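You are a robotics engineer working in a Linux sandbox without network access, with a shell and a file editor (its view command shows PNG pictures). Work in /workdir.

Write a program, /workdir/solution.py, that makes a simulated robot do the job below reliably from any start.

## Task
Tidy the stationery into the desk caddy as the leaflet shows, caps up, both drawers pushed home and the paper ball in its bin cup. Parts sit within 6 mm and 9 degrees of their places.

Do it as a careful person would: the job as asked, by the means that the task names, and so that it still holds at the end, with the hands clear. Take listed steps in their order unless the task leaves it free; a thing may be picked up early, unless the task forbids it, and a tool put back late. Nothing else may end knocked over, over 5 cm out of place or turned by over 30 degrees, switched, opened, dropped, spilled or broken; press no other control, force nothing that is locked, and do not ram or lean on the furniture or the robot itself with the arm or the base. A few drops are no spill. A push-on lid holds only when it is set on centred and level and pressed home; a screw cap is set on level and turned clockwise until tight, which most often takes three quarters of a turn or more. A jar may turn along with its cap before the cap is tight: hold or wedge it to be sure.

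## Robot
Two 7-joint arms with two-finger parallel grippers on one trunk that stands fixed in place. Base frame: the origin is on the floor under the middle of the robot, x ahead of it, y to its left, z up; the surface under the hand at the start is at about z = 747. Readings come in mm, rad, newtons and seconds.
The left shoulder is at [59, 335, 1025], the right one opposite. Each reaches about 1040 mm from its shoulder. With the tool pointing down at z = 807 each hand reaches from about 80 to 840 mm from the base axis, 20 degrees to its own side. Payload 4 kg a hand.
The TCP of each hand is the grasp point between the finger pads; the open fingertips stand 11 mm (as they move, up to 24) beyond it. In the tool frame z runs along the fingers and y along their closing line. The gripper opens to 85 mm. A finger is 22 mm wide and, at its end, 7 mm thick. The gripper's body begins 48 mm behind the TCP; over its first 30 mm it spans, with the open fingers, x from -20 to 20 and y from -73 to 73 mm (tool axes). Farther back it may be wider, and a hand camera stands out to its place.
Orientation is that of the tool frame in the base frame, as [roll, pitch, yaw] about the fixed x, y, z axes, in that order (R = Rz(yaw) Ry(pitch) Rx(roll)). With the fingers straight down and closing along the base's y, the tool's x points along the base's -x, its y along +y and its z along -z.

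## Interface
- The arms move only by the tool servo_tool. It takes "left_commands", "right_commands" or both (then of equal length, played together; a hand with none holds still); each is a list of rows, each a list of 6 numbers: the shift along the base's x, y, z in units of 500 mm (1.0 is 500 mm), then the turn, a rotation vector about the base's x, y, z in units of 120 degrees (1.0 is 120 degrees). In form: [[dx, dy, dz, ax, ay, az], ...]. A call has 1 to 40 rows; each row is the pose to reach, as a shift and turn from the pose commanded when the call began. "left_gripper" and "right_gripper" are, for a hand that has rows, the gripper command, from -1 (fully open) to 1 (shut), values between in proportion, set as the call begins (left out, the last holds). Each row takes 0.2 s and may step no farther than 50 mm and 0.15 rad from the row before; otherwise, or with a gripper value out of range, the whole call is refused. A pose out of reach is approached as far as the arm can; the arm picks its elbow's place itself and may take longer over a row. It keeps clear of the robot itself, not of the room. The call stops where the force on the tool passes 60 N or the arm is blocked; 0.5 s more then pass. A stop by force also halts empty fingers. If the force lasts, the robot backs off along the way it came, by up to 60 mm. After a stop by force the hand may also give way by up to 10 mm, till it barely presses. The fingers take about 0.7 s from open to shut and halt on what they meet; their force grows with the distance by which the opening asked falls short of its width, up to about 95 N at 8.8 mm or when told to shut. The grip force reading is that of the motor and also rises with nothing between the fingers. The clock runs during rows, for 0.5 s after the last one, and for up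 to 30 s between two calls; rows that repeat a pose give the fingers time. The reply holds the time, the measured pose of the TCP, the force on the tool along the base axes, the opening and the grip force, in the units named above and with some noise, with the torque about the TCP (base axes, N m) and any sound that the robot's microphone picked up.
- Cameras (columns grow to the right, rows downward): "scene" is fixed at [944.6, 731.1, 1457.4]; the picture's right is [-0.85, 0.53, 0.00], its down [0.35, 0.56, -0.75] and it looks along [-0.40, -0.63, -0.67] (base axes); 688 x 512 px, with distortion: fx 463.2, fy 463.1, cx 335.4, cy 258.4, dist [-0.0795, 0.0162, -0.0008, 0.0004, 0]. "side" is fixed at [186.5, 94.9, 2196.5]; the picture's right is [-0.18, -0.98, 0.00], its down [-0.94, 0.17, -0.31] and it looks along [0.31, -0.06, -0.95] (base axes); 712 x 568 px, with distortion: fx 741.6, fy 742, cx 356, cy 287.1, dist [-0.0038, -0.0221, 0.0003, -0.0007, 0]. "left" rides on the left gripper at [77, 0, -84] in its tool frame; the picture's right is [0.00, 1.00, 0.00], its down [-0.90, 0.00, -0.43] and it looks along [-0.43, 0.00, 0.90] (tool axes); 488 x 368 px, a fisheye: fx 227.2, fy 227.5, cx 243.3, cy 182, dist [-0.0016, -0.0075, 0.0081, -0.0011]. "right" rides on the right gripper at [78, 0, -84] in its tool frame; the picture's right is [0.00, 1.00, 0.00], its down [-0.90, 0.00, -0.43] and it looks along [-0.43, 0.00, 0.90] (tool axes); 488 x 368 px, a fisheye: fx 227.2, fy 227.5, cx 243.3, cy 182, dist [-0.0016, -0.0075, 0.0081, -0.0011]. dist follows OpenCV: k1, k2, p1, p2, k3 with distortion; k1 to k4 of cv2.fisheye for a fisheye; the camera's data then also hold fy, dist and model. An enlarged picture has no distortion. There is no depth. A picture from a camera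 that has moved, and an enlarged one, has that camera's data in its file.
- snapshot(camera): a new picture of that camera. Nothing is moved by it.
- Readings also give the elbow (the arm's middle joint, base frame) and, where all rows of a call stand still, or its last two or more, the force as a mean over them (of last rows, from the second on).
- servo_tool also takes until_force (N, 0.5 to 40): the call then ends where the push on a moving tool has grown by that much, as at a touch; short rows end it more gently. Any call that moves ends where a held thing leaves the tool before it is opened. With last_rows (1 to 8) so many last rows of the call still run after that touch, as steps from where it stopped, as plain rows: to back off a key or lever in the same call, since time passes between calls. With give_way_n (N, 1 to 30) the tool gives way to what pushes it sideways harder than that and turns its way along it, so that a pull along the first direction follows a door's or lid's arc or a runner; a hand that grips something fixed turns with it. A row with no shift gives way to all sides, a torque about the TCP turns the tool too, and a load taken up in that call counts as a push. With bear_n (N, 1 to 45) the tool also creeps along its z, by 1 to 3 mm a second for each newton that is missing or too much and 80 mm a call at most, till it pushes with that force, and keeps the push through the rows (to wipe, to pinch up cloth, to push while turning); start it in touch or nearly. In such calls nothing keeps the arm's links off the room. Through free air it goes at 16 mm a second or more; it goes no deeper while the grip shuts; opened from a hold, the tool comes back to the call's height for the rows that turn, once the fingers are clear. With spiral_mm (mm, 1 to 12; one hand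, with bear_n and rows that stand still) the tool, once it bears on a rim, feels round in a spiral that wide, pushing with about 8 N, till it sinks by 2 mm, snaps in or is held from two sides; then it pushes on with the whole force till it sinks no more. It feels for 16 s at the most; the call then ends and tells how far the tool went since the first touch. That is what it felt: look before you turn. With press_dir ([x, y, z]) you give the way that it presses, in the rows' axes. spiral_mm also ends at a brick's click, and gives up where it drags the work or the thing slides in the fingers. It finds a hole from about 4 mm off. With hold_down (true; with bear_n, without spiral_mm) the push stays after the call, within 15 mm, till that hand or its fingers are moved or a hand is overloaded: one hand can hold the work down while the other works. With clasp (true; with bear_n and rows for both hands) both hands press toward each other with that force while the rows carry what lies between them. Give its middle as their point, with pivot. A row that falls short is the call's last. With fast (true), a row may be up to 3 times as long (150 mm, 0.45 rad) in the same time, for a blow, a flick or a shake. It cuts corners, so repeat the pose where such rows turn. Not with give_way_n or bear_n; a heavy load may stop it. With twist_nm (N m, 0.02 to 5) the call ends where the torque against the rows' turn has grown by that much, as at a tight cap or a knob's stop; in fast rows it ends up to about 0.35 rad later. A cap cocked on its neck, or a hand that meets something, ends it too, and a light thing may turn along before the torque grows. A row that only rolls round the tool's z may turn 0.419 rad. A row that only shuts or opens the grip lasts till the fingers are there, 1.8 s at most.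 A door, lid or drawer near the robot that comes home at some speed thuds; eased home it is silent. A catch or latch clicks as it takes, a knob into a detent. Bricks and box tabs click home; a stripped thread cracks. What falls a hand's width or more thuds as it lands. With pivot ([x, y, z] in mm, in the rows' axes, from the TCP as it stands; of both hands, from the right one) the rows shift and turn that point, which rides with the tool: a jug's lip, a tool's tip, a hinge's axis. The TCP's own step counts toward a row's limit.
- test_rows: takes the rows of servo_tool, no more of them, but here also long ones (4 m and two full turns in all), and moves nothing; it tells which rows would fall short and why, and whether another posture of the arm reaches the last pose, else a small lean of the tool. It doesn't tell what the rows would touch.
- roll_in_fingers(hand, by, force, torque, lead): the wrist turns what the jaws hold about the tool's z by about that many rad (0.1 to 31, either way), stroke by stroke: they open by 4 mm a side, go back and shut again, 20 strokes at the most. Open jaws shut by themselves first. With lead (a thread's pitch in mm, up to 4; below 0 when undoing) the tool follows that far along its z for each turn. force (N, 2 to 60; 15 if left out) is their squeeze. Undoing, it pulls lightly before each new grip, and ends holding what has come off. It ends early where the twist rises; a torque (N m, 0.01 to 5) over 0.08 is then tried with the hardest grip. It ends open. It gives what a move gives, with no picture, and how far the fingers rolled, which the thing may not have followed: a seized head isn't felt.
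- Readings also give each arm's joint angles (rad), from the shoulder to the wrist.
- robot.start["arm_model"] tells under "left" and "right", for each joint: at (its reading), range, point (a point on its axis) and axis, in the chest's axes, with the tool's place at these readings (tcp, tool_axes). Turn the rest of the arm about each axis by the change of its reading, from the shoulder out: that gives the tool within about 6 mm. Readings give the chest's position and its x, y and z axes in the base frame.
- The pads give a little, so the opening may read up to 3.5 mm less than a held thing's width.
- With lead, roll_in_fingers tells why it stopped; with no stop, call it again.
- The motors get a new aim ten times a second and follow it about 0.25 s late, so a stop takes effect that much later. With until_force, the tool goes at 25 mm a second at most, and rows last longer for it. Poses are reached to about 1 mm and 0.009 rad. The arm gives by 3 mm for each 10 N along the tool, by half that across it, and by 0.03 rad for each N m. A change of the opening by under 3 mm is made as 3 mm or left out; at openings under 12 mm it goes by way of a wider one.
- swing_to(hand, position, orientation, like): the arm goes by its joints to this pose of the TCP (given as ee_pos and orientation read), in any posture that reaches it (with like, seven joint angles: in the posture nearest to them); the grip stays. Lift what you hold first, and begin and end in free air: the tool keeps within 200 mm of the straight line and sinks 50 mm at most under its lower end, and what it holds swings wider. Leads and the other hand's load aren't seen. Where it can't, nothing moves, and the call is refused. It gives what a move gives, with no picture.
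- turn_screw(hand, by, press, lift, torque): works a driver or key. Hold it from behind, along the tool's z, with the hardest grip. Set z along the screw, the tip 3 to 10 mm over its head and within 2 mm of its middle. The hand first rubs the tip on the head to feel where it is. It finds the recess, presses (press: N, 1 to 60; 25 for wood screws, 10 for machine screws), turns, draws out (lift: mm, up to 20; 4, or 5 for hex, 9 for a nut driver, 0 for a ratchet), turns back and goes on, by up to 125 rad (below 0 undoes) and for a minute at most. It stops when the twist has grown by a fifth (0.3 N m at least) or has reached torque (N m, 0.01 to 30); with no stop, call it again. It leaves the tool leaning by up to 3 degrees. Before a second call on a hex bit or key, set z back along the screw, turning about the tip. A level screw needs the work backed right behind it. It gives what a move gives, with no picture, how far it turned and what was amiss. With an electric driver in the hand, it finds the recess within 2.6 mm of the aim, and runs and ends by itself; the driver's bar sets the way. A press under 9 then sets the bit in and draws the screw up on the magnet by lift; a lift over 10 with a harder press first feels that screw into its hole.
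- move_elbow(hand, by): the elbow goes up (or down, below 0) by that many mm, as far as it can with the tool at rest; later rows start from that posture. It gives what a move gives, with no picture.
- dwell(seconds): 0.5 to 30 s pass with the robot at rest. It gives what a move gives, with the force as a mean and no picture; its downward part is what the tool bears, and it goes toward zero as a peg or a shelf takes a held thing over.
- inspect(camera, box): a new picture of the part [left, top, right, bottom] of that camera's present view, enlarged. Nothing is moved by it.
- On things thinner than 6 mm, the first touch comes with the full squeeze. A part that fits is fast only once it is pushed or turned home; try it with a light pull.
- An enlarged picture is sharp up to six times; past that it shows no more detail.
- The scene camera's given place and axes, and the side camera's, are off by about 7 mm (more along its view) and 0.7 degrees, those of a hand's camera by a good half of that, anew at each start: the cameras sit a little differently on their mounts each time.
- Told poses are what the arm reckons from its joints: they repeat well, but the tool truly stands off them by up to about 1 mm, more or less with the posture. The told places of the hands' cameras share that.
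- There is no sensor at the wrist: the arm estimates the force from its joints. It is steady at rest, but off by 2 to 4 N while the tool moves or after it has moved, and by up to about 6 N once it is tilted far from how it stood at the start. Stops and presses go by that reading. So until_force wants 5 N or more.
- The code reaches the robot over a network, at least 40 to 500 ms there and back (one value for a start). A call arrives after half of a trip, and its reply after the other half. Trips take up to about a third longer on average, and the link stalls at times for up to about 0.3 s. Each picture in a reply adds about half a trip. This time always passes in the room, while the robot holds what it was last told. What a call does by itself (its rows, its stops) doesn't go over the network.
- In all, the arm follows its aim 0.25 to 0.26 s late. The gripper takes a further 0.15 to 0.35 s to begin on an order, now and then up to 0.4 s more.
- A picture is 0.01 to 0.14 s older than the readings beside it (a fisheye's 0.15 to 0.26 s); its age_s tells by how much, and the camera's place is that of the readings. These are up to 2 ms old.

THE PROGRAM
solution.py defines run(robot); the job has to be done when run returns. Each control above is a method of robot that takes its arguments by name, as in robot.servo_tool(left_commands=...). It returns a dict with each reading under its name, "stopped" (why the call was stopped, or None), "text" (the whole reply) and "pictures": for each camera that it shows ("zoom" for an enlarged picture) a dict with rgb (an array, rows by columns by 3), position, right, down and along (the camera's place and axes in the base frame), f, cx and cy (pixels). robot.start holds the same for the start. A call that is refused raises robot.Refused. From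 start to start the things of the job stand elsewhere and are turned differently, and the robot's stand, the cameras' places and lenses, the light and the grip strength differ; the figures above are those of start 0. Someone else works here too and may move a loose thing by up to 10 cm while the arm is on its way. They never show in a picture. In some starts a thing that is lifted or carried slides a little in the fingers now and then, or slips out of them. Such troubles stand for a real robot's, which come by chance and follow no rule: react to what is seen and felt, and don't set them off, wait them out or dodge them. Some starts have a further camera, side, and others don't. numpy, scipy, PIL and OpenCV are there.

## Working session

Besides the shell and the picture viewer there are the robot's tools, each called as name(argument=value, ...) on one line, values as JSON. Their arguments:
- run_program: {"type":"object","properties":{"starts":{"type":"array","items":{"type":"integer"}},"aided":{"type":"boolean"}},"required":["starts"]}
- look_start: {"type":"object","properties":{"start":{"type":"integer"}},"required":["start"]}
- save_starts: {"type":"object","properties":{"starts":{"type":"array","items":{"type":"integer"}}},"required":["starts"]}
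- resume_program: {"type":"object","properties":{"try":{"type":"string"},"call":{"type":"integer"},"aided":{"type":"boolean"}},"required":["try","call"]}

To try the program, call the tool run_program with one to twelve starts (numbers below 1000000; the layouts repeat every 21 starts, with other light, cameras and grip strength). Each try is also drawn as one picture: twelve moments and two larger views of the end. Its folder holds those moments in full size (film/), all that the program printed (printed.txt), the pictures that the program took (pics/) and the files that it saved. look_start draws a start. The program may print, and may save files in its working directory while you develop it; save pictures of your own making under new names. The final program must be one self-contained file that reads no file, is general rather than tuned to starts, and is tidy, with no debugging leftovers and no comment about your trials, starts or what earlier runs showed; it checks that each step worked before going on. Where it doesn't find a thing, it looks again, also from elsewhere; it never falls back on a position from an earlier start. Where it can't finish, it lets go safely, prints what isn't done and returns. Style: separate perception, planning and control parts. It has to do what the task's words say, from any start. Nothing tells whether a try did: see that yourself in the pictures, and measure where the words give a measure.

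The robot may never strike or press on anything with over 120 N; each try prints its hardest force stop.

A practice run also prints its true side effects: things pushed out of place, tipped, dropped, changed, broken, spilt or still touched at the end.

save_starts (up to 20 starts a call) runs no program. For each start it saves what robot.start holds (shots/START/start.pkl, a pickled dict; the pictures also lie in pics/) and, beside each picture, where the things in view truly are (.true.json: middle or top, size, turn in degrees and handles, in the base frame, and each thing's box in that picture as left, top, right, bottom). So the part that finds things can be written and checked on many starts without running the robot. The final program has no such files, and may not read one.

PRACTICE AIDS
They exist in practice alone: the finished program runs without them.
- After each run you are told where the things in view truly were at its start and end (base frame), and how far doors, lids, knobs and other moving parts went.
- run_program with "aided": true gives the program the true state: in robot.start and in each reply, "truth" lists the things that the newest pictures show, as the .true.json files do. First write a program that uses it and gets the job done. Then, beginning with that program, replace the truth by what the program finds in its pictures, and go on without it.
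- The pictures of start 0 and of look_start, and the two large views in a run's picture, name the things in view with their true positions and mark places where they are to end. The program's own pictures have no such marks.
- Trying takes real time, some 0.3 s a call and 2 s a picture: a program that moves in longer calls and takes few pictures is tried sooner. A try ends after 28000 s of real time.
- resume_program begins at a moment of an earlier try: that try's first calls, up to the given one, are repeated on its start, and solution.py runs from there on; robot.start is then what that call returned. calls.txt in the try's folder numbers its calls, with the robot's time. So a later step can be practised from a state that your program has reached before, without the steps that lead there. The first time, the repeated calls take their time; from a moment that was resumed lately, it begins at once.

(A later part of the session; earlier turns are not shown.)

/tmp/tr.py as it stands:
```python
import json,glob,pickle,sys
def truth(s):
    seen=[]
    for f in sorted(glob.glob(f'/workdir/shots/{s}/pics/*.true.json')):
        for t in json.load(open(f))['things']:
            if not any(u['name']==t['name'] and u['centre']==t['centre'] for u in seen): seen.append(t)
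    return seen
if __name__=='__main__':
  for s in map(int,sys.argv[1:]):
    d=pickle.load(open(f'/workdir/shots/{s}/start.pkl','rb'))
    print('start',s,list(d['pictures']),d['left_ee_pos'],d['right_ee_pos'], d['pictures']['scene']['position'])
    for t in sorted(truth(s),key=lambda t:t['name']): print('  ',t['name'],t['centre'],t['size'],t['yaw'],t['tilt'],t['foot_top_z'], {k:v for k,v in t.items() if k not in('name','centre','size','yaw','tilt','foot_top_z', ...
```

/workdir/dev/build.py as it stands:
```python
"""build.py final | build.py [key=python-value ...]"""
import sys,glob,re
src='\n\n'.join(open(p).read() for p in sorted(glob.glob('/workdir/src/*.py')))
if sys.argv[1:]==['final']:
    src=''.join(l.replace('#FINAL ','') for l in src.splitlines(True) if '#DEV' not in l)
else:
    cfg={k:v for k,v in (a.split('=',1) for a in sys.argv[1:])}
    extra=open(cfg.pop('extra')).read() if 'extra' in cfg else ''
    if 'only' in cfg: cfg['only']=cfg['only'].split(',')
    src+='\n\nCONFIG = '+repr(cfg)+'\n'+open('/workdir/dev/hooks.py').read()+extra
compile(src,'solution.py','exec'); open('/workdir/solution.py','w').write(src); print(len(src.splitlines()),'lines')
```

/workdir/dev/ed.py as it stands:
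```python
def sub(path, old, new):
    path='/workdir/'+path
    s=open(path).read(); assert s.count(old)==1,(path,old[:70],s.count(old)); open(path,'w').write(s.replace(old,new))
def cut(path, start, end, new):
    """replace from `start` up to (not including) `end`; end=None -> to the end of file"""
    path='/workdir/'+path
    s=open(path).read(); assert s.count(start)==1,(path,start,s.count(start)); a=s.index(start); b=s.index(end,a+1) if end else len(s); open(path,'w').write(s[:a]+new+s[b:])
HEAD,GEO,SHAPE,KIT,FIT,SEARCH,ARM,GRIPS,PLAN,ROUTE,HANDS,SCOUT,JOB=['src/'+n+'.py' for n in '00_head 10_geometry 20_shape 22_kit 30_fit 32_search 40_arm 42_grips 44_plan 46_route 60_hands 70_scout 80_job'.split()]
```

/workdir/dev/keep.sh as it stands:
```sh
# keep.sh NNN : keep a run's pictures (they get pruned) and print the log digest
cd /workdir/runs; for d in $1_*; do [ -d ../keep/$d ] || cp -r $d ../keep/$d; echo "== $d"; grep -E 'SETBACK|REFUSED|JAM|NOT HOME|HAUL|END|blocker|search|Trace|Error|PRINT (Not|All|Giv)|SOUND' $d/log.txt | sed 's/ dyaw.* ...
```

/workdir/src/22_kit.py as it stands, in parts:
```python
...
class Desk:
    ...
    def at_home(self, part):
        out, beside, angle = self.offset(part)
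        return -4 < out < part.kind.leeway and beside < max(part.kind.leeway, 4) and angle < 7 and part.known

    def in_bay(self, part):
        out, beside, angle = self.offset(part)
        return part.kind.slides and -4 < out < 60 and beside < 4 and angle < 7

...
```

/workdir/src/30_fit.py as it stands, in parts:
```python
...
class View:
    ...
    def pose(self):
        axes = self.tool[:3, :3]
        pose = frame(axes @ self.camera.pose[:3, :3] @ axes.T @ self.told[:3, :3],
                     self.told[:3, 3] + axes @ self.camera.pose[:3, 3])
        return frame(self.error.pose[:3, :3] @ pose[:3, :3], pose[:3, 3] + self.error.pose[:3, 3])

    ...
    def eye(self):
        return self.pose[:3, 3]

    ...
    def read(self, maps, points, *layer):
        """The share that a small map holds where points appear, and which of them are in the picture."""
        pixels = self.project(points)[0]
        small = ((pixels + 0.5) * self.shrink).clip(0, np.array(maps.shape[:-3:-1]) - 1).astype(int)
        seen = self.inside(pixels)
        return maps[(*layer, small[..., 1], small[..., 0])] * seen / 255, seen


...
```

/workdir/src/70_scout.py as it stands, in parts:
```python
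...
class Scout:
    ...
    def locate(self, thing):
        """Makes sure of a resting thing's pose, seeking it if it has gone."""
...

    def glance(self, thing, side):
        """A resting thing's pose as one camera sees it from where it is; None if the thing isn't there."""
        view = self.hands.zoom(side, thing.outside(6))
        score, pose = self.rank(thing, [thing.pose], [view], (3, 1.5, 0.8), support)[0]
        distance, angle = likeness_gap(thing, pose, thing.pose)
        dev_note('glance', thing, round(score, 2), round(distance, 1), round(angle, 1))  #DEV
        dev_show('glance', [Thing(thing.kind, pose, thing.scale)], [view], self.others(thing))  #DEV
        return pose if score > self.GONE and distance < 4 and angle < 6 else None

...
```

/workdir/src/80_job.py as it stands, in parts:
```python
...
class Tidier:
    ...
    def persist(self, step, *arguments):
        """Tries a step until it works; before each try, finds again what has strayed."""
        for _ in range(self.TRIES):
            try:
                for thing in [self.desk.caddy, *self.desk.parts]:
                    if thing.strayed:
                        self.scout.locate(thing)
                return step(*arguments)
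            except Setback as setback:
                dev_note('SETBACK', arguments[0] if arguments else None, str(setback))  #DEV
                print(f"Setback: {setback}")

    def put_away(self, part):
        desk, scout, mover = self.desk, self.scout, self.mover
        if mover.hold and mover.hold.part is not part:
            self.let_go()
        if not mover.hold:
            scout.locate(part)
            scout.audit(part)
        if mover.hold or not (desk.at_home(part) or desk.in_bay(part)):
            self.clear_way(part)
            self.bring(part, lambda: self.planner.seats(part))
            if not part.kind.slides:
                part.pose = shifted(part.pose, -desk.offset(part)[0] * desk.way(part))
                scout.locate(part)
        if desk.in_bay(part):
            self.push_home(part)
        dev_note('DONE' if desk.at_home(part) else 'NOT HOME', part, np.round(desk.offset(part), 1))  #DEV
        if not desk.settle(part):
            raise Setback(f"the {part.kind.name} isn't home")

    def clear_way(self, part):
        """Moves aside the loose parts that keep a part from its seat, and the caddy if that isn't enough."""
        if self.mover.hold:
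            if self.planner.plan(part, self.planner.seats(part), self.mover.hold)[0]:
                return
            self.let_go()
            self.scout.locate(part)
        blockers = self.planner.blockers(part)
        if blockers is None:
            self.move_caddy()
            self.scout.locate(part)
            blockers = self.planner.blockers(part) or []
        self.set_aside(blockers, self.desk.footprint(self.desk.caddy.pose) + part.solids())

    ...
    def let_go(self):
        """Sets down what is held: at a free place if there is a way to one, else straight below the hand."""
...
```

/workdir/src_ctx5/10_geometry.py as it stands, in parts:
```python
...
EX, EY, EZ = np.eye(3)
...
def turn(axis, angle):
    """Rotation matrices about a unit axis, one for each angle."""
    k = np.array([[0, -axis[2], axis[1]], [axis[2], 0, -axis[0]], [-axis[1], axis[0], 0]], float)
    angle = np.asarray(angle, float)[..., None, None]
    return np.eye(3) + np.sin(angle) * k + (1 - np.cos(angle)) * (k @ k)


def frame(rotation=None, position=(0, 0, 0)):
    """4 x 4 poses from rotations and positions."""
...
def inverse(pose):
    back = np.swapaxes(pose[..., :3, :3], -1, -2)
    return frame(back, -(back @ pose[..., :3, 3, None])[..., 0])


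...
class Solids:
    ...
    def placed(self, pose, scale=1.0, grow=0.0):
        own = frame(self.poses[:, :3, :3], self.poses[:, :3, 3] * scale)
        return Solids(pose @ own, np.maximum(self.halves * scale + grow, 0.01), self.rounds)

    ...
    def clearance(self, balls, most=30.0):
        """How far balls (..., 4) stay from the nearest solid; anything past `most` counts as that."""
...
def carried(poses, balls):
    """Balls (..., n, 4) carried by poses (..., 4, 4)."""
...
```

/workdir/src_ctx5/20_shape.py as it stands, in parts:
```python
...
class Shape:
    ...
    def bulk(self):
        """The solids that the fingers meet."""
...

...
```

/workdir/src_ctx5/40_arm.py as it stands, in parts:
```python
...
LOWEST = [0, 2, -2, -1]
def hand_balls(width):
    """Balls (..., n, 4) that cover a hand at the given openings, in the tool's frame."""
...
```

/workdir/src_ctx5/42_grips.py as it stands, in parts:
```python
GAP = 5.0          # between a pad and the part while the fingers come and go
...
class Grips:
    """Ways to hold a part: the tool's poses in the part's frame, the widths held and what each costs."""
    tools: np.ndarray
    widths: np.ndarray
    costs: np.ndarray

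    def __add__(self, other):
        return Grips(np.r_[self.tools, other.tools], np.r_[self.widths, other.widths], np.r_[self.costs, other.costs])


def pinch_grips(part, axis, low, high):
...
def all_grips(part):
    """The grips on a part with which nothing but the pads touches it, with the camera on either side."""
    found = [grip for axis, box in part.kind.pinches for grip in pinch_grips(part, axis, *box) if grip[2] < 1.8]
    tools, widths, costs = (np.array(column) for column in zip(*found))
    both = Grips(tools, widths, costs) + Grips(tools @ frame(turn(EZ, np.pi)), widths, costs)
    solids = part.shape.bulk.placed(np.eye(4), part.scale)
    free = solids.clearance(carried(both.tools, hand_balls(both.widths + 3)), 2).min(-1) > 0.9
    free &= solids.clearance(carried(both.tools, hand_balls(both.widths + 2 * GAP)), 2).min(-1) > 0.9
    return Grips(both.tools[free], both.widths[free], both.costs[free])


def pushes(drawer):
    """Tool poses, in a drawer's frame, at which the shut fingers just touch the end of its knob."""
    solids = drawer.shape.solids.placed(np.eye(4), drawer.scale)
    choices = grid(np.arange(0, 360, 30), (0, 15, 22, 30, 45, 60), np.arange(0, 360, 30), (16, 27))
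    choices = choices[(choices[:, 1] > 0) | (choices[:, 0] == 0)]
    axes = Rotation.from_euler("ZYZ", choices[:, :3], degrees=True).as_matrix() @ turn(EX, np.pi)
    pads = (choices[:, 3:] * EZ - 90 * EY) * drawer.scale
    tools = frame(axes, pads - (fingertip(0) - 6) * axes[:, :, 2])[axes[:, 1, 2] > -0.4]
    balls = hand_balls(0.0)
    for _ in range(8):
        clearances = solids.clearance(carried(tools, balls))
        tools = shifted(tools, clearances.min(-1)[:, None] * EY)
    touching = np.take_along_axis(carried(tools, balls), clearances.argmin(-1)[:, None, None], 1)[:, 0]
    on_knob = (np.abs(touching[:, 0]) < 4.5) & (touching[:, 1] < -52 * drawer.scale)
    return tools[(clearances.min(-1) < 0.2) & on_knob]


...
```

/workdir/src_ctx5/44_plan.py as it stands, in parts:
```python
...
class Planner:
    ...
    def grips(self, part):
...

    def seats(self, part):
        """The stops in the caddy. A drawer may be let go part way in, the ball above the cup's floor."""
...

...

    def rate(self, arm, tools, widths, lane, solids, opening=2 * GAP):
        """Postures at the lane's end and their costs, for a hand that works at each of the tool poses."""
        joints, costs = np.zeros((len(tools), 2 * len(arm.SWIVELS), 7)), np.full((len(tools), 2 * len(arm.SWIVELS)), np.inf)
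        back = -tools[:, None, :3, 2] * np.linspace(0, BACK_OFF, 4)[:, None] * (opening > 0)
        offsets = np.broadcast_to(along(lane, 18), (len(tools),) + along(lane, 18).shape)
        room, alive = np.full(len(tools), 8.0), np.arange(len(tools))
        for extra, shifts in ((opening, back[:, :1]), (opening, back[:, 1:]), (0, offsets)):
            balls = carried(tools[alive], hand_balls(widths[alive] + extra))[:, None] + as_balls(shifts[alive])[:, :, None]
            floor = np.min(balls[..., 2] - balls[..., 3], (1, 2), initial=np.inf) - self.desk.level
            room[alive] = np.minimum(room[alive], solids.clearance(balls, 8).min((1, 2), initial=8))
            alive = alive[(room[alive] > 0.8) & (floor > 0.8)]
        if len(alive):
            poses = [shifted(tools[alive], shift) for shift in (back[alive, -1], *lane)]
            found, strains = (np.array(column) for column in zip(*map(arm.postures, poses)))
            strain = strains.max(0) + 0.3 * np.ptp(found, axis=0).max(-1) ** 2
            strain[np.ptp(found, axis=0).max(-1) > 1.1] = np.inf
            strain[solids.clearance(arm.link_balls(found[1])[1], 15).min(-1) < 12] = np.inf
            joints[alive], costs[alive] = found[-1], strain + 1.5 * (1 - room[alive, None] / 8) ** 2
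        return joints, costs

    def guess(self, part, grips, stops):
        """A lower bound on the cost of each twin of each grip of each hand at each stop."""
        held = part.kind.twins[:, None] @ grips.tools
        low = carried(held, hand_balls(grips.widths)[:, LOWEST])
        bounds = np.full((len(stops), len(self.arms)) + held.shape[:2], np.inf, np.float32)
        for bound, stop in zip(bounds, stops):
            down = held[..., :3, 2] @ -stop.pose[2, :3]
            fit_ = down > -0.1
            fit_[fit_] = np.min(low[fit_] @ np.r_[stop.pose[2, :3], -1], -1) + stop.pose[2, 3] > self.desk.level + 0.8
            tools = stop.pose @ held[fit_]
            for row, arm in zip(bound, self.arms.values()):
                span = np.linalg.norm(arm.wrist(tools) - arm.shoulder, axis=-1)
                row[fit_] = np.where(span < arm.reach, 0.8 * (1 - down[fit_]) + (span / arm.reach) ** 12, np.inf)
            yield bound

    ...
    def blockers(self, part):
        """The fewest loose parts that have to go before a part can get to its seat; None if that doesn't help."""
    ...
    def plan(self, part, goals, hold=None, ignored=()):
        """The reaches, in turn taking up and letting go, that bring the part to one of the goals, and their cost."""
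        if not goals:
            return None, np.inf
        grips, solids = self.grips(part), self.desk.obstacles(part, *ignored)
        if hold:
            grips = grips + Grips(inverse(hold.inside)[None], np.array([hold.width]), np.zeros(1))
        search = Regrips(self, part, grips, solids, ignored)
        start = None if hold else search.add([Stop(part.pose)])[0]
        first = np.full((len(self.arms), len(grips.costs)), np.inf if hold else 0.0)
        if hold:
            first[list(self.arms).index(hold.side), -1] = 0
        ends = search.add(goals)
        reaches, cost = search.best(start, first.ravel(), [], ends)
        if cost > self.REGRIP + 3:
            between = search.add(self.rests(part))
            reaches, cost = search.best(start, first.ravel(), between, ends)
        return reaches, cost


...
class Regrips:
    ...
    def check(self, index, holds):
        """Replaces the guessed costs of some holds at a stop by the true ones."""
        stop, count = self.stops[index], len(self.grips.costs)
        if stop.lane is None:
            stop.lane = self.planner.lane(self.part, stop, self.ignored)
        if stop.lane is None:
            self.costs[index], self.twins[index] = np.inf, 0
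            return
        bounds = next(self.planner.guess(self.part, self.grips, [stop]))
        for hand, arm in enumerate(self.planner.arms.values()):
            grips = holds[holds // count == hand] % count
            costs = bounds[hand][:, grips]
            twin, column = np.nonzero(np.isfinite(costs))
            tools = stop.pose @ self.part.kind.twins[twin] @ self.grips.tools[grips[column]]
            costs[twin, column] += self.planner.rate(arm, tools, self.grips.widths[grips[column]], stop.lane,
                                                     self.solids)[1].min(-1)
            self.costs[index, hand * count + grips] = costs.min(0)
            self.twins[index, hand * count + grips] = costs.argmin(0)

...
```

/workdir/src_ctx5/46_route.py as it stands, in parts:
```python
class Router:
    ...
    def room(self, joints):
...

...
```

```bash
cd /workdir && cat > /tmp/e3.py <<'EOF'
exec(open('/workdir/dev/ed.py').read())
sub(GRIPS,'''    costs: np.ndarray

    def __add__(self, other):
        return Grips(np.r_[self.tools, other.tools], np.r_[self.widths, other.widths], np.r_[self.costs, other.costs])
''','''    costs: np.ndarray
    floors: np.ndarray    # how far the fingers have to stay above the desk

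    def __add__(self, other):
        return Grips(*(np.r_[own, more] for own, more in zip(vars(self).values(), vars(other).values())))
''')
cut(GRIPS,"    both = Grips(tools, widths, costs)","\n\ndef pushes",'''    tools, widths, costs = np.r_[tools, tools @ frame(turn(EZ, np.pi))], np.tile(widths, 2), np.tile(costs, 2)
    solids = part.shape.bulk.placed(np.eye(4), part.scale)
    free = np.all([solids.clearance(carried(tools, hand_balls(widths + extra)), 2) > 0.9 for extra in (3, 2 * GAP)], (0, 2))
    return Grips(tools[free], widths[free], costs[free], np.full(free.sum(), 0.8))
''')
sub(PLAN,'''    def rate(self, arm, tools, widths, lane, solids, opening=2 * GAP):''','''    def rate(self, arm, tools, widths, lane, solids, opening=2 * GAP, floors=0.8):''')
sub(PLAN,'''            alive = alive[(room[alive] > 0.8) & (floor > 0.8)]''','''            alive = alive[(room[alive] > 0.8) & (floor > np.broadcast_to(floors, len(tools))[alive])]''')
sub(PLAN,'''            fit_[fit_] = np.min(low[fit_] @ np.r_[stop.pose[2, :3], -1], -1) + stop.pose[2, 3] > self.desk.level + 0.8
''','''            fit_[fit_] = np.min(low[fit_] @ np.r_[stop.pose[2, :3], -1], -1) + stop.pose[2, 3] > self.desk.level
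''')
sub(PLAN,'''        low = carried(held, hand_balls(grips.widths)[:, LOWEST])
''','''        low = carried(held, hand_balls(grips.widths)[:, LOWEST] + grips.floors[:, None, None] * (0, 0, 0, 1))
''')
sub(PLAN,"grips = grips + Grips(inverse(hold.inside)[None], np.array([hold.width]), np.zeros(1))","grips = grips + Grips(inverse(hold.inside)[None], [hold.width], [0.0], [-2.0])")
sub(PLAN,'''                                                     self.solids)[1].min(-1)''','''                                                     self.solids, floors=self.grips.floors[grips[column]])[1].min(-1)''')
sub(JOB,'''                for thing in [self.desk.caddy, *self.desk.parts]:
                    if thing.strayed:
                        self.scout.locate(thing)
''','''                self.scout.recall()
''')
sub(SCOUT,'''    def glance(self''','''    def recall(self):
        """Finds again whatever has strayed."""
        for thing in [self.desk.caddy, *self.desk.parts]:
            if thing.strayed:
                self.locate(thing)

    def glance(self''')
sub(JOB,'''        if mover.hold and mover.hold.part is not part:
            self.let_go()
        if not mover.hold:
''','''        if mover.hold and not (mover.hold.part is part and self.planner.plan(part, self.planner.seats(part), mover.hold)[0]):
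            self.let_go()
        if not mover.hold:
            scout.recall()
''')
sub(JOB,'''        if mover.hold or not (desk.at_home(part) or desk.in_bay(part)):
            self.clear_way(part)
            self.bring''','''        if mover.hold or not (desk.at_home(part) or desk.in_bay(part)):
            if not mover.hold:
                self.clear_way(part)
            self.bring''')
cut(JOB,'''        if self.mover.hold:
            if self.planner.plan(''','''        blockers = self.planner.blockers(part)
        if''','')
EOF
python3 /tmp/e3.py; sed -n '/^ 40[0-9] /,/^ 46[0-9] /p' runs/024_start68/log.txt | grep -v "swing" | cut -c1-190
```

```text
 401    646 glance staple box 0.92 0.8 0.1 | err [-0.82 -0.36 -0.09] dyaw 0 tilt 0
 402    650    line  r 14 [ 26.1   10.16 -47.18] [655.1 153.3 785.5] F [0.3, -1.2, -1.3] w 64.4 0.0  
 403    651    line  r 1 [0. 0. 0.] [654.3 153.6 785.7] F [-0.6, 0.0, -1.0] w 54.5 4.0 52.2 
 404    653    line  r 5 [-0.74  0.15 45.39] [654.1 153.8 831.4] F [0.1, -0.8, -2.9] w 54.1 4.2  
 406    654 held staple box 0.87 [-0.12 -0.22 -0.97 -0.17  0.57  0.07] False | err [ 0.61 -0.73 -0.06] dyaw 0 tilt 0
 406    654 plan staple box 0.3 r30/w54@[ 693. -277.  831.]out0 rt 524
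 409    659    line  r 1 [ -0.01   0.1  -10.12] [ 693.2 -277.   850. ] F [0.6, -0.7, -2.5] w 54.1 3.8  
 417    667 held staple box 0.79 [-0.17 -0.11  1.05  0.04 -0.65 -0.01] 0.75 | err [ 0.4  -0.14 -0.28] dyaw -0 tilt 1
 418    669    line  r 3 [  0.45  -0.37 -11.94] [ 693.7 -277.6  838.4] F [-0.1, -0.2, -1.3] w 54.1 4.0  
 423    670 held staple box 0.75 [ 0.38  0.27 -0.57 -0.01  0.04 -0.03] 0.75 | err [ 0.01 -0.42 -0.61] dyaw -0 tilt 0
 423    670 miss  2.6 [ 0.41  0.15  7.24  0.15 -0.04 -0.13] 
 424    673    line  r 5 [-0.32 -0.13 -7.05] [ 693.7 -277.1  834.6] F [0.2, -0.9, 3.9] w 54.5 4.3  
 425    674    line  r 3 [-0.38 -0.59 -3.43] [ 694.1 -276.9  832.8] F [1.0, -0.8, 5.6] w 54.5 5.4  
 430    675 held staple box 0.77 [-0.23  0.23  1.24  1.14 -0.55  0.41] 0.76 | err [ 0.04 -0.65 -0.99] dyaw 0 tilt 3
 430    675 miss  -1.8 [ 0.59  1.13  2.89  1.19 -0.51  0.61] 
 430    675 JAM  -1.8 
 431    677    line  r 2 [0.24 0.23 8.04] [ 692.4 -278.1  834.9] F [-0.1, -1.0, -2.1] w 54.5 4.5  
 432    678    line  r 2 [1.4  0.87 4.8 ] [ 694.3 -277.3  841. ] F [-0.2, -1.5, -1.8] w 54.5 5.2  
 433    679    line  r 1 [-0.16  0.02 -2.39] [ 694.4 -277.2  838.4] F [0.1, -1.7, -2.0] w 54.5 4.7  
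 438    680 held staple box 0.76 [0.15 0.5  0.48 1.73 0.15 0.01] 0.75 | err [ 0.46 -0.24  0.03] dyaw -0 tilt 2
 438    680 miss  4.2 [ 1.42  0.85  8.84  1.84 -0.19  0.18] 
 439    682    line  r 2 [-0.88  0.22 -0.63] [ 693.8 -277.2  838.1] F [-0.5, -1.1, -2.2] w 54.5 5.0  
 444    682 held staple box 0.77 [-0.13  0.48 -0.18  0.08  0.11 -0.06] 0.75 | err [-0.27 -0.53 -0.48] dyaw 0 tilt 0
 444    682 miss  3.7 [ 0.7   0.24  8.35  0.16 -0.01 -0.34] 
 445    685    line  r 6 [-0.2  -0.38 -7.77] [ 692.9 -277.9  829.4] F [0.0, -0.3, -1.2] w 54.5 5.0  
 450    686 held staple box 0.8 [ 0.05 -0.01  0.76 -0.03  0.13 -0.12] 0.75 | err [-0.15 -0.14 -0.44] dyaw -0 tilt 0
 450    686 miss  -4.2 [-0.17 -0.36  0.44  0.1   0.2   0.03] 
 450    686 entered  -4.2 
 451    688    line  r 2 [-0.09  0.09 -1.23] [ 693.3 -278.   829.2] F [0.4, -0.6, 0.3] w 54.5 4.7  
 452    690    line  r 1 [0. 0. 0.] [ 692.8 -277.3  828.5] F [-0.4, -0.7, -0.9] w 64.4 0.1 64.2 
 453    692    line  r 7 [-27.41  -0.21  47.68] [ 665.4 -277.5  876.3] F [0.2, -1.1, -2.0] w 64.4 0.0  
 456    693 examine staple box True [(0.89)] | err [-0.01 -0.42  0.03] dyaw -0 tilt 0
 456    693 DONE staple box [-0.1  0.7  0.2] | err [-0.01 -0.42  0.03] dyaw -0 tilt 0
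 456    693 CHECKPOINT tape rt 578 cpu 79
```

```bash
cd /workdir && sed -n '/def put_away/,/def set_aside/p' src/80_job.py && OMP_NUM_THREADS=1 timeout 500 python3 dev/t_plan.py 5 2>&1 | cut -c1-160 | tail -8 && python3 dev/build.py
```

```text
    def put_away(self, part):
        desk, scout, mover = self.desk, self.scout, self.mover
        if mover.hold and not (mover.hold.part is part and self.planner.plan(part, self.planner.seats(part), mover.hold)[0]):
            self.let_go()
        if not mover.hold:
            scout.recall()
            scout.locate(part)
            scout.audit(part)
        if mover.hold or not (desk.at_home(part) or desk.in_bay(part)):
            if not mover.hold:
                self.clear_way(part)
            self.bring(part, lambda: self.planner.seats(part))
            if not part.kind.slides:
                part.pose = shifted(part.pose, -desk.offset(part)[0] * desk.way(part))
                scout.locate(part)
        if desk.in_bay(part):
            self.push_home(part)
        dev_note('DONE' if desk.at_home(part) else 'NOT HOME', part, np.round(desk.offset(part), 1))  #DEV
        if not desk.settle(part):
            raise Setback(f"the {part.kind.name} isn't home")

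    def clear_way(self, part):
        """Moves aside the loose parts that keep a part from its seat, and the caddy if that isn't enough."""
        blockers = self.planner.blockers(part)
        if blockers is None:
            self.move_caddy()
            self.scout.locate(part)
            blockers = self.planner.blockers(part) or []
        self.set_aside(blockers, self.desk.footprint(self.desk.caddy.pose) + part.solids())

    def set_aside(self, parts, room):
5 awk 41: [paper 1.2] [paste 1.4] grey  0.9 r0>r0/w55; push 0.6 black 1.1 r15>r15/w19; push 0.6 stapl 5.8 l15>l15>r45>r45/w21; (10s)
2756 lines
```

run_program(starts=[78,80,70,72,73,75], aided=true)

```text
start 78: the program ran to its end; ended at 1909 s after 1074 calls; force stops 0; side effects: none; picture: runs/025_start78/film.png
truly, at the start (base frame, mm): desk caddy middle [663.0, -113.0, 806.0], turned 4.0 degrees; pocket punch middle [612.0, 67.0, 776.0], turned 78.0 degrees; pocket stapler middle [406.0, 254.0, 773.0], turned -42.0 degrees; memo block middle [725.0, -500.0, 794.0], turned 37.0 degrees; paste stick middle [698.0, -381.0, 804.0], turned 79.0 degrees; correction fluid middle [572.0, 307.0, 794.0], turned -114.0 degrees; board marker middle [464.0, -404.0, 768.0], turned -117.0 degrees; board marker middle [608.0, -499.0, 768.0], turned 119.0 degrees; sticky tape middle [461.0, 128.0, 766.0], turned -105.0 degrees; staple box middle [658.0, 298.0, 768.0], turned -117.0 degrees; clip drawer middle [422.0, -24.0, 776.0], turned -102.0 degrees; clip drawer middle [556.0, -271.0, 776.0], turned -94.0 degrees; paper ball middle [702.0, -286.0, 775.0], turned -90.0 degrees
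truly, at the end (base frame, mm): desk caddy middle [663.0, -112.0, 806.0], turned 4.0 degrees; pocket punch middle [565.0, -74.0, 813.0], turned -110.0 degrees; pocket stapler middle [550.0, -111.0, 810.0], turned -110.0 degrees; memo block middle [633.0, -69.0, 800.0], turned 4.0 degrees; paste stick middle [687.0, -64.0, 810.0], turned 62.0 degrees; correction fluid middle [555.0, -161.0, 799.0], turned -132.0 degrees; board marker middle [695.0, -153.0, 826.0], turned -74.0 degrees; board marker middle [693.0, -110.0, 826.0], turned -120.0 degrees; sticky tape middle [597.0, -138.0, 809.0], turned -146.0 degrees; staple box middle [652.0, -133.0, 811.0], turned -176.0 degrees; clip drawer middle [596.0, -145.0, 781.0], turned 4.0 degrees; clip drawer middle [653.0, -141.0, 781.0], turned 4.0 degrees; paper ball middle [738.0, -105.0, 778.0], turned -6.0 degrees
truly, parts that move: end desk cable flap turns from 0 (shut) to 95 (open) degrees: 16.3 at the start, 16.3 to 16.3 on the way, 16.3 at the end

start 80: the program ran to its end; ended at 1846 s after 1129 calls; force stops 0; side effects: none; picture: runs/025_start80/film.png
truly, at the start (base frame, mm): desk caddy middle [749.0, -211.0, 796.0], turned -101.0 degrees; pocket punch middle [848.0, 262.0, 765.0], turned -66.0 degrees; pocket stapler middle [672.0, 271.0, 762.0], turned -133.0 degrees; memo block middle [613.0, -167.0, 784.0], turned -69.0 degrees; paste stick middle [743.0, -419.0, 795.0], turned 6.0 degrees; correction fluid middle [536.0, -170.0, 783.0], turned -165.0 degrees; board marker middle [691.0, -479.0, 757.0], turned -95.0 degrees; board marker middle [553.0, -526.0, 757.0], turned 61.0 degrees; sticky tape middle [787.0, -14.0, 755.0], turned -86.0 degrees; staple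 box middle [647.0, -63.0, 757.0], turned -52.0 degrees; clip drawer middle [658.0, 53.0, 764.0], turned -30.0 degrees; clip drawer middle [872.0, -360.0, 764.0], turned 4.0 degrees; paper ball middle [662.0, -396.0, 763.0], turned -59.0 degrees
truly, at the end (base frame, mm): desk caddy middle [749.0, -212.0, 796.0], turned -101.0 degrees; pocket punch middle [815.0, -123.0, 803.0], turned 120.0 degrees; pocket stapler middle [780.0, -98.0, 800.0], turned 120.0 degrees; memo block middle [801.0, -194.0, 790.0], turned -101.0 degrees; paste stick middle [791.0, -249.0, 800.0], turned 57.0 degrees; correction fluid middle [729.0, -89.0, 789.0], turned -90.0 degrees; board marker middle [699.0, -234.0, 817.0], turned -90.0 degrees; board marker middle [742.0, -241.0, 817.0], turned 180.0 degrees; sticky tape middle [741.0, -138.0, 799.0], turned -127.0 degrees; staple box middle [731.0, -195.0, 801.0], turned -101.0 degrees; clip drawer middle [734.0, -135.0, 770.0], turned -101.0 degrees; clip drawer middle [723.0, -194.0, 770.0], turned -101.0 degrees; paper ball middle [749.0, -307.0, 768.0], turned -55.0 degrees
truly, parts that move: end desk cable flap turns from 0 (shut) to 95 (open) degrees: -0 at the start, -0 to -0 on the way, -0 at the end

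start 70: the program ran to its end; ended at 1551 s after 1043 calls; force stops 0; side effects: none; picture: runs/025_start70/film.png
truly, at the start (base frame, mm): desk caddy middle [655.0, -27.0, 790.0], turned -84.0 degrees; pocket punch middle [590.0, 467.0, 759.0], turned 127.0 degrees; pocket stapler middle [430.0, 311.0, 757.0], turned -146.0 degrees; memo block middle [689.0, -228.0, 778.0], turned 117.0 degrees; paste stick middle [777.0, -392.0, 788.0], turned 116.0 degrees; correction fluid middle [817.0, -21.0, 778.0], turned -6.0 degrees; board marker middle [552.0, -306.0, 752.0], turned -102.0 degrees; board marker middle [595.0, -377.0, 752.0], turned 100.0 degrees; sticky tape middle [722.0, 198.0, 750.0], turned -37.0 degrees; staple box middle [652.0, 317.0, 752.0], turned 159.0 degrees; clip drawer middle [607.0, 176.0, 759.0], turned -84.0 degrees; clip drawer middle [481.0, -116.0, 759.0], turned -142.0 degrees; paper ball middle [506.0, -218.0, 758.0], turned -82.0 degrees; desk caddy leaflet middle [900.0, 274.0, 870.0], turned -83.0 degrees
truly, at the end (base frame, mm): desk caddy middle [654.0, -26.0, 790.0], turned -84.0 degrees; pocket punch middle [689.0, 74.0, 797.0], turned 151.0 degrees; pocket stapler middle [651.0, 88.0, 794.0], turned 151.0 degrees; memo block middle [696.0, 5.0, 784.0], turned -84.0 degrees; paste stick middle [702.0, -50.0, 794.0], turned -169.0 degrees; correction fluid middle [601.0, 82.0, 783.0], turned -68.0 degrees; board marker middle [613.0, -63.0, 810.0], turned -73.0 degrees; board marker middle [656.0, -56.0, 810.0], turned -133.0 degrees; sticky tape middle [627.0, 40.0, 793.0], turned -135.0 degrees; staple box middle [632.0, -16.0, 795.0], turned 95.0 degrees; clip drawer middle [619.0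, 41.0, 765.0], turned -84.0 degrees; clip drawer middle [624.0, -17.0, 765.0], turned -85.0 degrees; paper ball middle [674.0, -98.0, 762.0], turned -122.0 degrees
truly, parts that move: end desk cable flap turns from 0 (shut) to 95 (open) degrees: -0 at the start, -0 to -0 on the way, -0 at the end

start 72: the program ran to its end; ended at 1523 s after 1019 calls; force stops 0; side effects: none; picture: runs/025_start72/film.png
truly, at the start (base frame, mm): desk caddy middle [625.0, -93.0, 799.0], turned 16.0 degrees; pocket punch middle [680.0, 227.0, 767.0], turned -4.0 degrees; pocket stapler middle [457.0, 324.0, 764.0], turned -140.0 degrees; memo block middle [878.0, -177.0, 787.0], turned -43.0 degrees; paste stick middle [773.0, -252.0, 798.0], turned 44.0 degrees; correction fluid middle [733.0, 93.0, 786.0], turned -1.0 degrees; board marker middle [686.0, -340.0, 759.0], turned -96.0 degrees; board marker middle [653.0, -443.0, 759.0], turned 115.0 degrees; sticky tape middle [676.0, 359.0, 757.0], turned 88.0 degrees; staple box middle [433.0, 198.0, 759.0], turned -53.0 degrees; clip drawer middle [622.0, 74.0, 767.0], turned -62.0 degrees; clip drawer middle [883.0, -477.0, 767.0], turned -51.0 degrees; paper ball middle [571.0, -272.0, 766.0], turned -90.0 degrees
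truly, at the end (base frame, mm): desk caddy middle [625.0, -91.0, 799.0], turned 16.0 degrees; pocket punch middle [514.0, -74.0, 807.0], turned -103.0 degrees; pocket stapler middle [509.0, -116.0, 804.0], turned -103.0 degrees; memo block middle [585.0, -53.0, 793.0], turned 16.0 degrees; paste stick middle [640.0, -36.0, 804.0], turned 68.0 degrees; correction fluid middle [523.0, -167.0, 792.0], turned 0.0 degrees; board marker middle [667.0, -126.0, 820.0], turned -77.0 degrees; board marker middle [655.0, -83.0, 820.0], turned -108.0 degrees; sticky tape middle [562.0, -132.0, 803.0], turned 59.0 degrees; staple box middle [619.0, -115.0, 805.0], turned 16.0 degrees; clip drawer middle [563.0, -140.0, 773.0], turned 16.0 degrees; clip drawer middle [622.0, -123.0, 773.0], turned 16.0 degrees; paper ball middle [701.0, -44.0, 770.0], turned -84.0 degrees
truly, parts that move: end desk cable flap turns from 0 (shut) to 95 (open) degrees: -0 at the start, -0 to -0 on the way, -0 at the end

start 73: the program ran to its end; ended at 27756 s after 15222 calls; force stops 0; side effects: none; picture: runs/025_start73/film.png
truly, at the start (base frame, mm): desk caddy middle [730.0, -57.0, 807.0], turned 31.0 degrees; pocket punch middle [547.0, 263.0, 776.0], turned -10.0 degrees; pocket stapler middle [633.0, 459.0, 773.0], turned -72.0 degrees; memo block middle [865.0, -257.0, 795.0], turned -53.0 degrees; paste stick middle [552.0, -245.0, 806.0], turned 98.0 degrees; correction fluid middle [750.0, 190.0, 795.0], turned -24.0 degrees; board marker middle [680.0, -302.0, 768.0], turned -87.0 degrees; board marker middle [787.0, -351.0, 768.0], turned 101.0 degrees; sticky tape middle [483.0, 29.0, 766.0], turned 178.0 degrees; staple box middle [698.0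, 293.0, 768.0], turned 100.0 degrees; clip drawer middle [635.0, 136.0, 776.0], turned -44.0 degrees; clip drawer middle [487.0, -163.0, 776.0], turned -6.0 degrees; paper ball middle [678.0, -239.0, 775.0], turned -48.0 degrees
truly, at the end (base frame, mm): desk caddy middle [733.0, -67.0, 807.0], turned 24.0 degrees; pocket punch middle [569.0, 216.0, 776.0], turned 22.0 degrees; pocket stapler middle [633.0, 459.0, 773.0], turned -72.0 degrees; memo block middle [865.0, -257.0, 795.0], turned -53.0 degrees; paste stick middle [559.0, 3.0, 771.0], turned -11.0 degrees; correction fluid middle [750.0, 190.0, 795.0], turned -24.0 degrees; board marker middle [680.0, -302.0, 768.0], turned -87.0 degrees; board marker middle [787.0, -351.0, 768.0], turned 101.0 degrees; sticky tape middle [483.0, 29.0, 766.0], turned 178.0 degrees; staple box middle [698.0, 293.0, 768.0], turned 100.0 degrees; clip drawer middle [635.0, 136.0, 776.0], turned -44.0 degrees; clip drawer middle [496.0, -157.0, 776.0], turned 1.0 degrees; paper ball middle [826.0, -19.0, 778.0], turned -38.0 degrees
truly, parts that move: end desk cable flap turns from 0 (shut) to 95 (open) degrees: -0 at the start, -0 to -0 on the way, -0 at the end

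start 75: the program ran to its end; ended at 1589 s after 1093 calls; force stops 0; side effects: none; picture: runs/025_start75/film.png
truly, at the start (base frame, mm): desk caddy middle [582.0, 106.0, 809.0], turned -79.0 degrees; pocket punch middle [664.0, 360.0, 777.0], turned 178.0 degrees; pocket stapler middle [562.0, 536.0, 774.0], turned -113.0 degrees; memo block middle [732.0, 137.0, 797.0], turned -5.0 degrees; paste stick middle [807.0, 4.0, 808.0], turned 170.0 degrees; correction fluid middle [653.0, 438.0, 796.0], turned -160.0 degrees; board marker middle [732.0, -129.0, 769.0], turned -52.0 degrees; board marker middle [655.0, -264.0, 769.0], turned 75.0 degrees; sticky tape middle [751.0, 246.0, 767.0], turned -42.0 degrees; staple box middle [375.0, 374.0, 769.0], turned 118.0 degrees; clip drawer middle [496.0, 331.0, 777.0], turned 154.0 degrees; clip drawer middle [527.0, -123.0, 777.0], turned 135.0 degrees; paper ball middle [729.0, -21.0, 776.0], turned -92.0 degrees; desk caddy leaflet middle [888.0, 421.0, 887.0], turned -83.0 degrees
truly, at the end (base frame, mm): desk caddy middle [583.0, 106.0, 809.0], turned -79.0 degrees; pocket punch middle [612.0, 216.0, 817.0], turned 149.0 degrees; pocket stapler middle [569.0, 226.0, 814.0], turned 149.0 degrees; memo block middle [626.0, 143.0, 803.0], turned -79.0 degrees; paste stick middle [636.0, 86.0, 814.0], turned 112.0 degrees; correction fluid middle [517.0, 216.0, 802.0], turned -68.0 degrees; board marker middle [543.0, 64.0, 831.0], turned -67.0 degrees; board marker middle [589.0, 75.0, 831.0], turned 172.0 degrees; sticky tape middle [548.0, 174.0, 813.0], turned -111.0 degrees; staple box middle [559.0, 115.0, 815.0], turned -79.0 degrees; clip drawer middle [539.0, 174.0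, 783.0], turned -80.0 degrees; clip drawer middle [551.0, 113.0, 783.0], turned -80.0 degrees; paper ball middle [607.0, -1.0, 780.0], turned -52.0 degrees
truly, parts that move: end desk cable flap turns from 0 (shut) to 95 (open) degrees: 6.9 at the start, 6.9 to 6.9 on the way, 6.9 at the end
```

```bash
cd /workdir && sh dev/keep.sh 025
```

```text
== 025_start70
 417    666 SETBACK punch the punch slipped out of the fingers | err [-0.37 -0.39 22.87]
 424    675 search  punch [((0.85), ([591., 467., 744.])), ((0.47), ([596., 471., 743.]))] 
1043   1551 PRINT All parts are in the caddy.
1043   1551 END 399 MB rt 1502 cpu 132
== 025_start72
 161    316 search  punch [((0.83), ([619., 286., 750.])), ((0.63), ([618., 278., 750.])), ((0.43), ([600., 288., 749.]))] 
 167    324 blocker paper ball | err [ 1.37  0.97 -1.85]
1019   1523 PRINT All parts are in the caddy.
1019   1523 END 395 MB rt 1455 cpu 126
== 025_start73
  98    214 search  stapler [((0.39), ([644., 456., 764.])), ((0.38), ([646., 455., 765.])), ((0.23), ([639., 475., 765.])), ((0.23), ([650., 437., 76
  98    214 search  stapler [((0.5), ([641., 454., 795.])), ((0.29), ([627., 451., 776.])), ((0.29), ([647., 457., 792.])), ((0.27), ([628., 451., 775
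 103    230 search  stapler [] 
 103    230 search  stapler [] 
 103    230 search  stapler [] 
 145    306 search  green marker [((0.24), ([ 609., -310.,  771.])), ((0.23), ([ 766., -302.,  772.])), ((0.23), ([ 738., -303.,  771.])), ((0.22), ([
 145    306 search  green marker [((0.13), ([ 635., -309.,  764.])), ((0.11), ([ 645., -301.,  765.])), ((0.11), ([ 650., -316.,  765.]))] 
 145    306 search  green marker [] 
 145    306 search  green marker [] 
 145    306 search  green marker [] 
 155    306 search  orange marker [((0.3), ([ 746., -363.,  771.])), ((0.25), ([ 851., -344.,  771.])), ((0.22), ([ 709., -370.,  772.]))] 
 155    306 search  orange marker [((0.13), ([ 744., -369.,  765.])), ((0.09), ([ 752., -359.,  764.])), ((0.08), ([ 830., -347.,  765.]))] 
 155    306 search  orange marker [] 
 155    306 search  orange marker [] 
 155    306 search  orange marker [] 
 179    352 search  black drawer [((0.42), ([ 496., -165.,  763.])), ((0.41), ([644., 135., 762.])), ((0.38), ([ 497., -152.,  765.])), ((0.36), ([ 49
 179    352 search  black drawer [((0.56), ([ 497., -164.,  799.])), ((0.5), ([ 499., -147.,  799.])), ((0.33), ([ 487., -176.,  820.])), ((0.32), ([ 
 183    352 search  black drawer [((0.39), ([634., -38., 838.])), ((0.34), ([643., -33., 837.])), ((0.3), ([641., -50., 837.])), ((0.28), ([627., -58.
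 183    352 search  black drawer [((0.35), ([618., -46., 844.])), ((0.32), ([644., -31., 844.])), ((0.31), ([658., -24., 844.])), ((0.29), ([678., -51
 183    352 search  black drawer [((0.33), ([807.,  -9., 799.])), ((0.3), ([806.,  -9., 799.])), ((0.23), ([814.,  10., 826.])), ((0.21), ([813.,   3.
 228    491 search  tape [((0.54), ([493.,  29., 764.]))] 
 230    491 search  tape [((0.21), ([494.,  39., 789.])), ((0.21), ([492.,  23., 789.])), ((0.21), ([496.,  23., 789.])), ((0.21), ([490.,  37., 789.]
== 025_start75
 883   1307 JAM  -1.9 
1093   1589 PRINT All parts are in the caddy.
1093   1589 END 398 MB rt 1662 cpu 171
== 025_start78
 183    406 blocker black drawer | err [0.1  1.04 0.34]
 307    630 blocker paper ball | err [-1.17  1.07 -1.93]
 815   1488 SETBACK stapler the left arm was stopped: stopped (left hand): the arm was blocked; the commanded pose is now the measured one | err [ -0.
1074   1908 PRINT All parts are in the caddy.
1074   1908 END 391 MB rt 1766 cpu 134
== 025_start80
 151    317 blocker staple box | err [-2.22 -2.05  3.38]
 169    364 SETBACK grey drawer the staple box isn't where it was | err [ 0.2  -1.33  2.03]
 185    386 search  staple box [((0.79), ([721., -14., 748.]))] 
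 195    401 blocker memo block | err [-2.15 -0.64  1.59]
1129   1846 PRINT All parts are in the caddy.
1129   1846 END 398 MB rt 1683 cpu 152
```

```bash
cd /workdir; rm -rf keep/025_start73; mkdir -p keep/025_start73/pics; cd runs/025_start73; cp log.txt calls.txt v00* v01* v02* ../../keep/025_start73/; cp $(ls state* | head -1) ../../keep/025_start73/; cp pics/[0-3]??_* ../../keep/025_start73/pics/; grep -v "swing\|line " log.txt | head -20 | cut -c1-260; tail -2 log.txt; ls state* | head -2; ls v00*
```

```text
  44     69 caddy  [(0.65), (0.56), (0.3)] 
  87    162 calibrated caddy 0.53 764.8335172844278 [([ 7.6 , -1.04,  9.21, -0.42, -0.59, -0.22]), ([ 7.98, -1.33, 11.98, -0.12, -0.51, -0.29])] | err [8.77 0.04 7.01] dyaw -1 tilt 0 s 1.0151/1.025 foot 758.0
  87    162 tiles punch 0.6 | err [10.05 -1.67  4.38] dyaw -0 tilt 0
  87    162 tiles stapler 0.39 | err [10.76 -2.98  5.5 ] dyaw 176 tilt 0
  87    162 tiles memo block 0.84 | err [ 9.88 -4.68  3.88] dyaw 0 tilt 0
  87    162 tiles staple box 0.62 | err [ 8.81 -2.53  2.44] dyaw -1 tilt 0
  87    162 tiles paste stick 0.64 | err [10.15 -4.59  5.95] dyaw -103 tilt 0
  87    162 tiles green marker 0.24 | err [-6.53 -4.95  2.79] dyaw 179 tilt 90
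  87    162 tiles orange marker 0.3 | err [21.87 -0.44  3.14] dyaw -0 tilt 90
  87    162 tiles black drawer 0.42 | err [ 9.03 -2.05  3.88] dyaw 1 tilt 0
  87    162 tiles tape 0.54 | err [ 9.51 -0.27  5.32] dyaw -178 tilt 0
  87    162 tiles grey drawer 0.55 | err [ 9.16 -1.17  3.23] dyaw 0 tilt 0
  87    162 tiles correction fluid 0.5 | err [ 9.18 -1.56  3.45] dyaw 24 tilt 0
  87    162 tiles paper ball 0.61 | err [ 8.44 -2.71  5.59] dyaw 49 tilt 0
  98    214 examine stapler False [(0.18), (0.18), (0.17), (0.14), (0.1), (0.09)] | err [9.68 7.85 2.47] dyaw 178 tilt 0
  98    214 search  stapler [((0.39), ([644., 456., 764.])), ((0.38), ([646., 455., 765.])), ((0.23), ([639., 475., 765.])), ((0.23), ([650., 437., 765.])), ((0.2), ([633., 465., 765.])), ((0.15), ([635., 457., 764.]))] 
  98    214 search  stapler [((0.5), ([641., 454., 795.])), ((0.29), ([627., 451., 776.])), ((0.29), ([647., 457., 792.])), ((0.27), ([628., 451., 775.])), ((0.25), ([654., 460., 776.])), ((0.2), ([649., 460., 776.]))] 
 103    230 examine stapler False [(0.16), (0.16), (0.15), (0.14), (0.14), (0.13)] | err [8.31 4.92 8.4 ] dyaw 179 tilt 0
 103    230 search  stapler [] 
 103    230 search  stapler [] 
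15222  27756 PRINT Not done: grey drawer, black drawer, staple box, tape, punch, memo block, paste stick, correction fluid, stapler, orange marker, green marker
15222  27756 END 454 MB rt 20952 cpu 4909
state0406.pkl
state10395.pkl
v0087_cal.jpg
v0098_examine.jpg
```

```bash
cd /workdir && python3 -c "
import cv2; im=cv2.imread('keep/025_start73/v0087_cal.jpg'); cv2.imwrite('my/a.png',cv2.resize(im,None,fx=.85,fy=.85,interpolation=cv2.INTER_AREA))"; grep -h calibrated keep/*/log.txt | sed 's/calibrated caddy//; s/[()]//g' | cut -c12-230
```

```text
  0.79 747.7582851277779 [[ 2.91, -0.8 , -4.33, -0.09, -0.17,  0.2 ], [ 0.25, -1.35,  1.9 , -0.23, -0.13,  0.33]] | err [ 0.02 -0.28 -0.01] dyaw 0 tilt 0 s 0.9610/0.960 foot 747.0
  0.78 745.9695545623265 [[ 0.83, -0.54,  4.92, -0.21,  0.4 ,  0.15], [ 3.57, -1.74, -4.27, -0.16, -0.49,  0.17]] | err [ 0.7  -0.42 -0.32] dyaw 0 tilt 0 s 1.0110/1.009 foot 746.0
  0.76 740.5362811499162 [[ 3.15, -0.02, -2.46,  0.09, -0.51, -0.58], [ 3.94, -2.41,  6.3 , -0.49, -0.23, -0.16]] | err [ 1.53 -0.52 -0.84] dyaw -0 tilt 0 s 1.0293/1.028 foot 741.0
  0.77 751.3937921261614 [[ 3.99,  2.63, -0.83,  0.16,  0.08, -0.37], [ 3.61,  0.26, -0.92, -0.02, -0.23,  0.3 ]] | err [-0.81  0.25  0.49] dyaw 0 tilt 0 s 0.9795/0.987 foot 750.0
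  0.8 758.8466941578666 [[-1.5 ,  0.38, -6.63, -0.19,  0.35,  0.12], [ 3.24,  0.43,  0.06, -0.49, -0.06, -0.22]] | err [1.06 0.64 0.03] dyaw -0 tilt 0 s 0.9569/0.964 foot 759.0
  0.79 754.6677628908725 [[ 4.39, -1.22, -7.74, -0.45, -0.16, -0.08], [ 0.29, -2.  ,  3.41,  0.25, -0.09, -0.12]] | err [-0.43 -0.46 -0.4 ] dyaw -0 tilt 1 s 0.9842/0.991 foot 754.0
  0.8 753.7354670928427 [[ 1.6 , -1.03,  2.08,  0.04,  0.03,  0.27], [-0.01, -1.88,  0.95, -0.28, -0.04,  0.39]] | err [-0.31 -0.21 -0.64] dyaw -0 tilt 0 s 1.0114/1.009 foot 754.0
  0.84 744.6517079877411 [[ 3.65,  3.05,  5.56,  0.21, -0.08,  0.22], [ 0.1 ,  1.52, -2.81, -0.36, -0.18,  0.03]] | err [ 1.76  0.08 -0.14] dyaw 0 tilt 0 s 1.0405/1.032 foot 745.0
  0.83 742.9145916721113 [[ 3.91,  1.35, -1.06,  0.09, -0.11, -0.12], [-2.87,  0.92,  2.76, -0.17,  0.1 ,  0.14]] | err [-0.19 -0.36 -0.34] dyaw 0 tilt 0 s 0.9725/0.972 foot 743.0
  0.81 749.7024100079435 [[-0.5 ,  0.86,  2.08,  0.6 , -0.2 , -0.1 ], [-2.47, -1.62,  3.98, -0.3 , -0.42, -0.43]] | err [ 0.57 -0.38  0.29] dyaw -0 tilt 0 s 1.0312/1.025 foot 749.0
  0.53 764.8335172844278 [[ 7.6 , -1.04,  9.21, -0.42, -0.59, -0.22], [ 7.98, -1.33, 11.98, -0.12, -0.51, -0.29]] | err [8.77 0.04 7.01] dyaw -1 tilt 0 s 1.0151/1.025 foot 758.0
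  0.77 759.1075563571602 [[-2.81, -1.76, -0.6 ,  0.1 ,  0.13,  0.12], [ 1.56, -0.84, -3.64,  0.13,  0.17, -0.28]] | err [0.47 0.36 0.08] dyaw -0 tilt 0 s 1.0401/1.040 foot 759.0
  0.79 759.6959769339262 [[-1.5 ,  0.36, -5.23,  0.03, -0.07,  0.48], [ 2.69,  0.07,  1.42, -0.27, -0.66,  0.6 ]] | err [-0.64  0.89 -0.03] dyaw 0 tilt 0 s 0.9589/0.960 foot 759.0
  0.73 748.2404352512729 [[ 2.29, -3.05, -0.24, -0.15, -0.26, -0.09], [ 0.35,  1.24, -4.74, -0.12, -0.25,  0.19]] | err [-1.93 -1.46  0.9 ] dyaw 0 tilt 0 s 1.0083/1.006 foot 747.0
```

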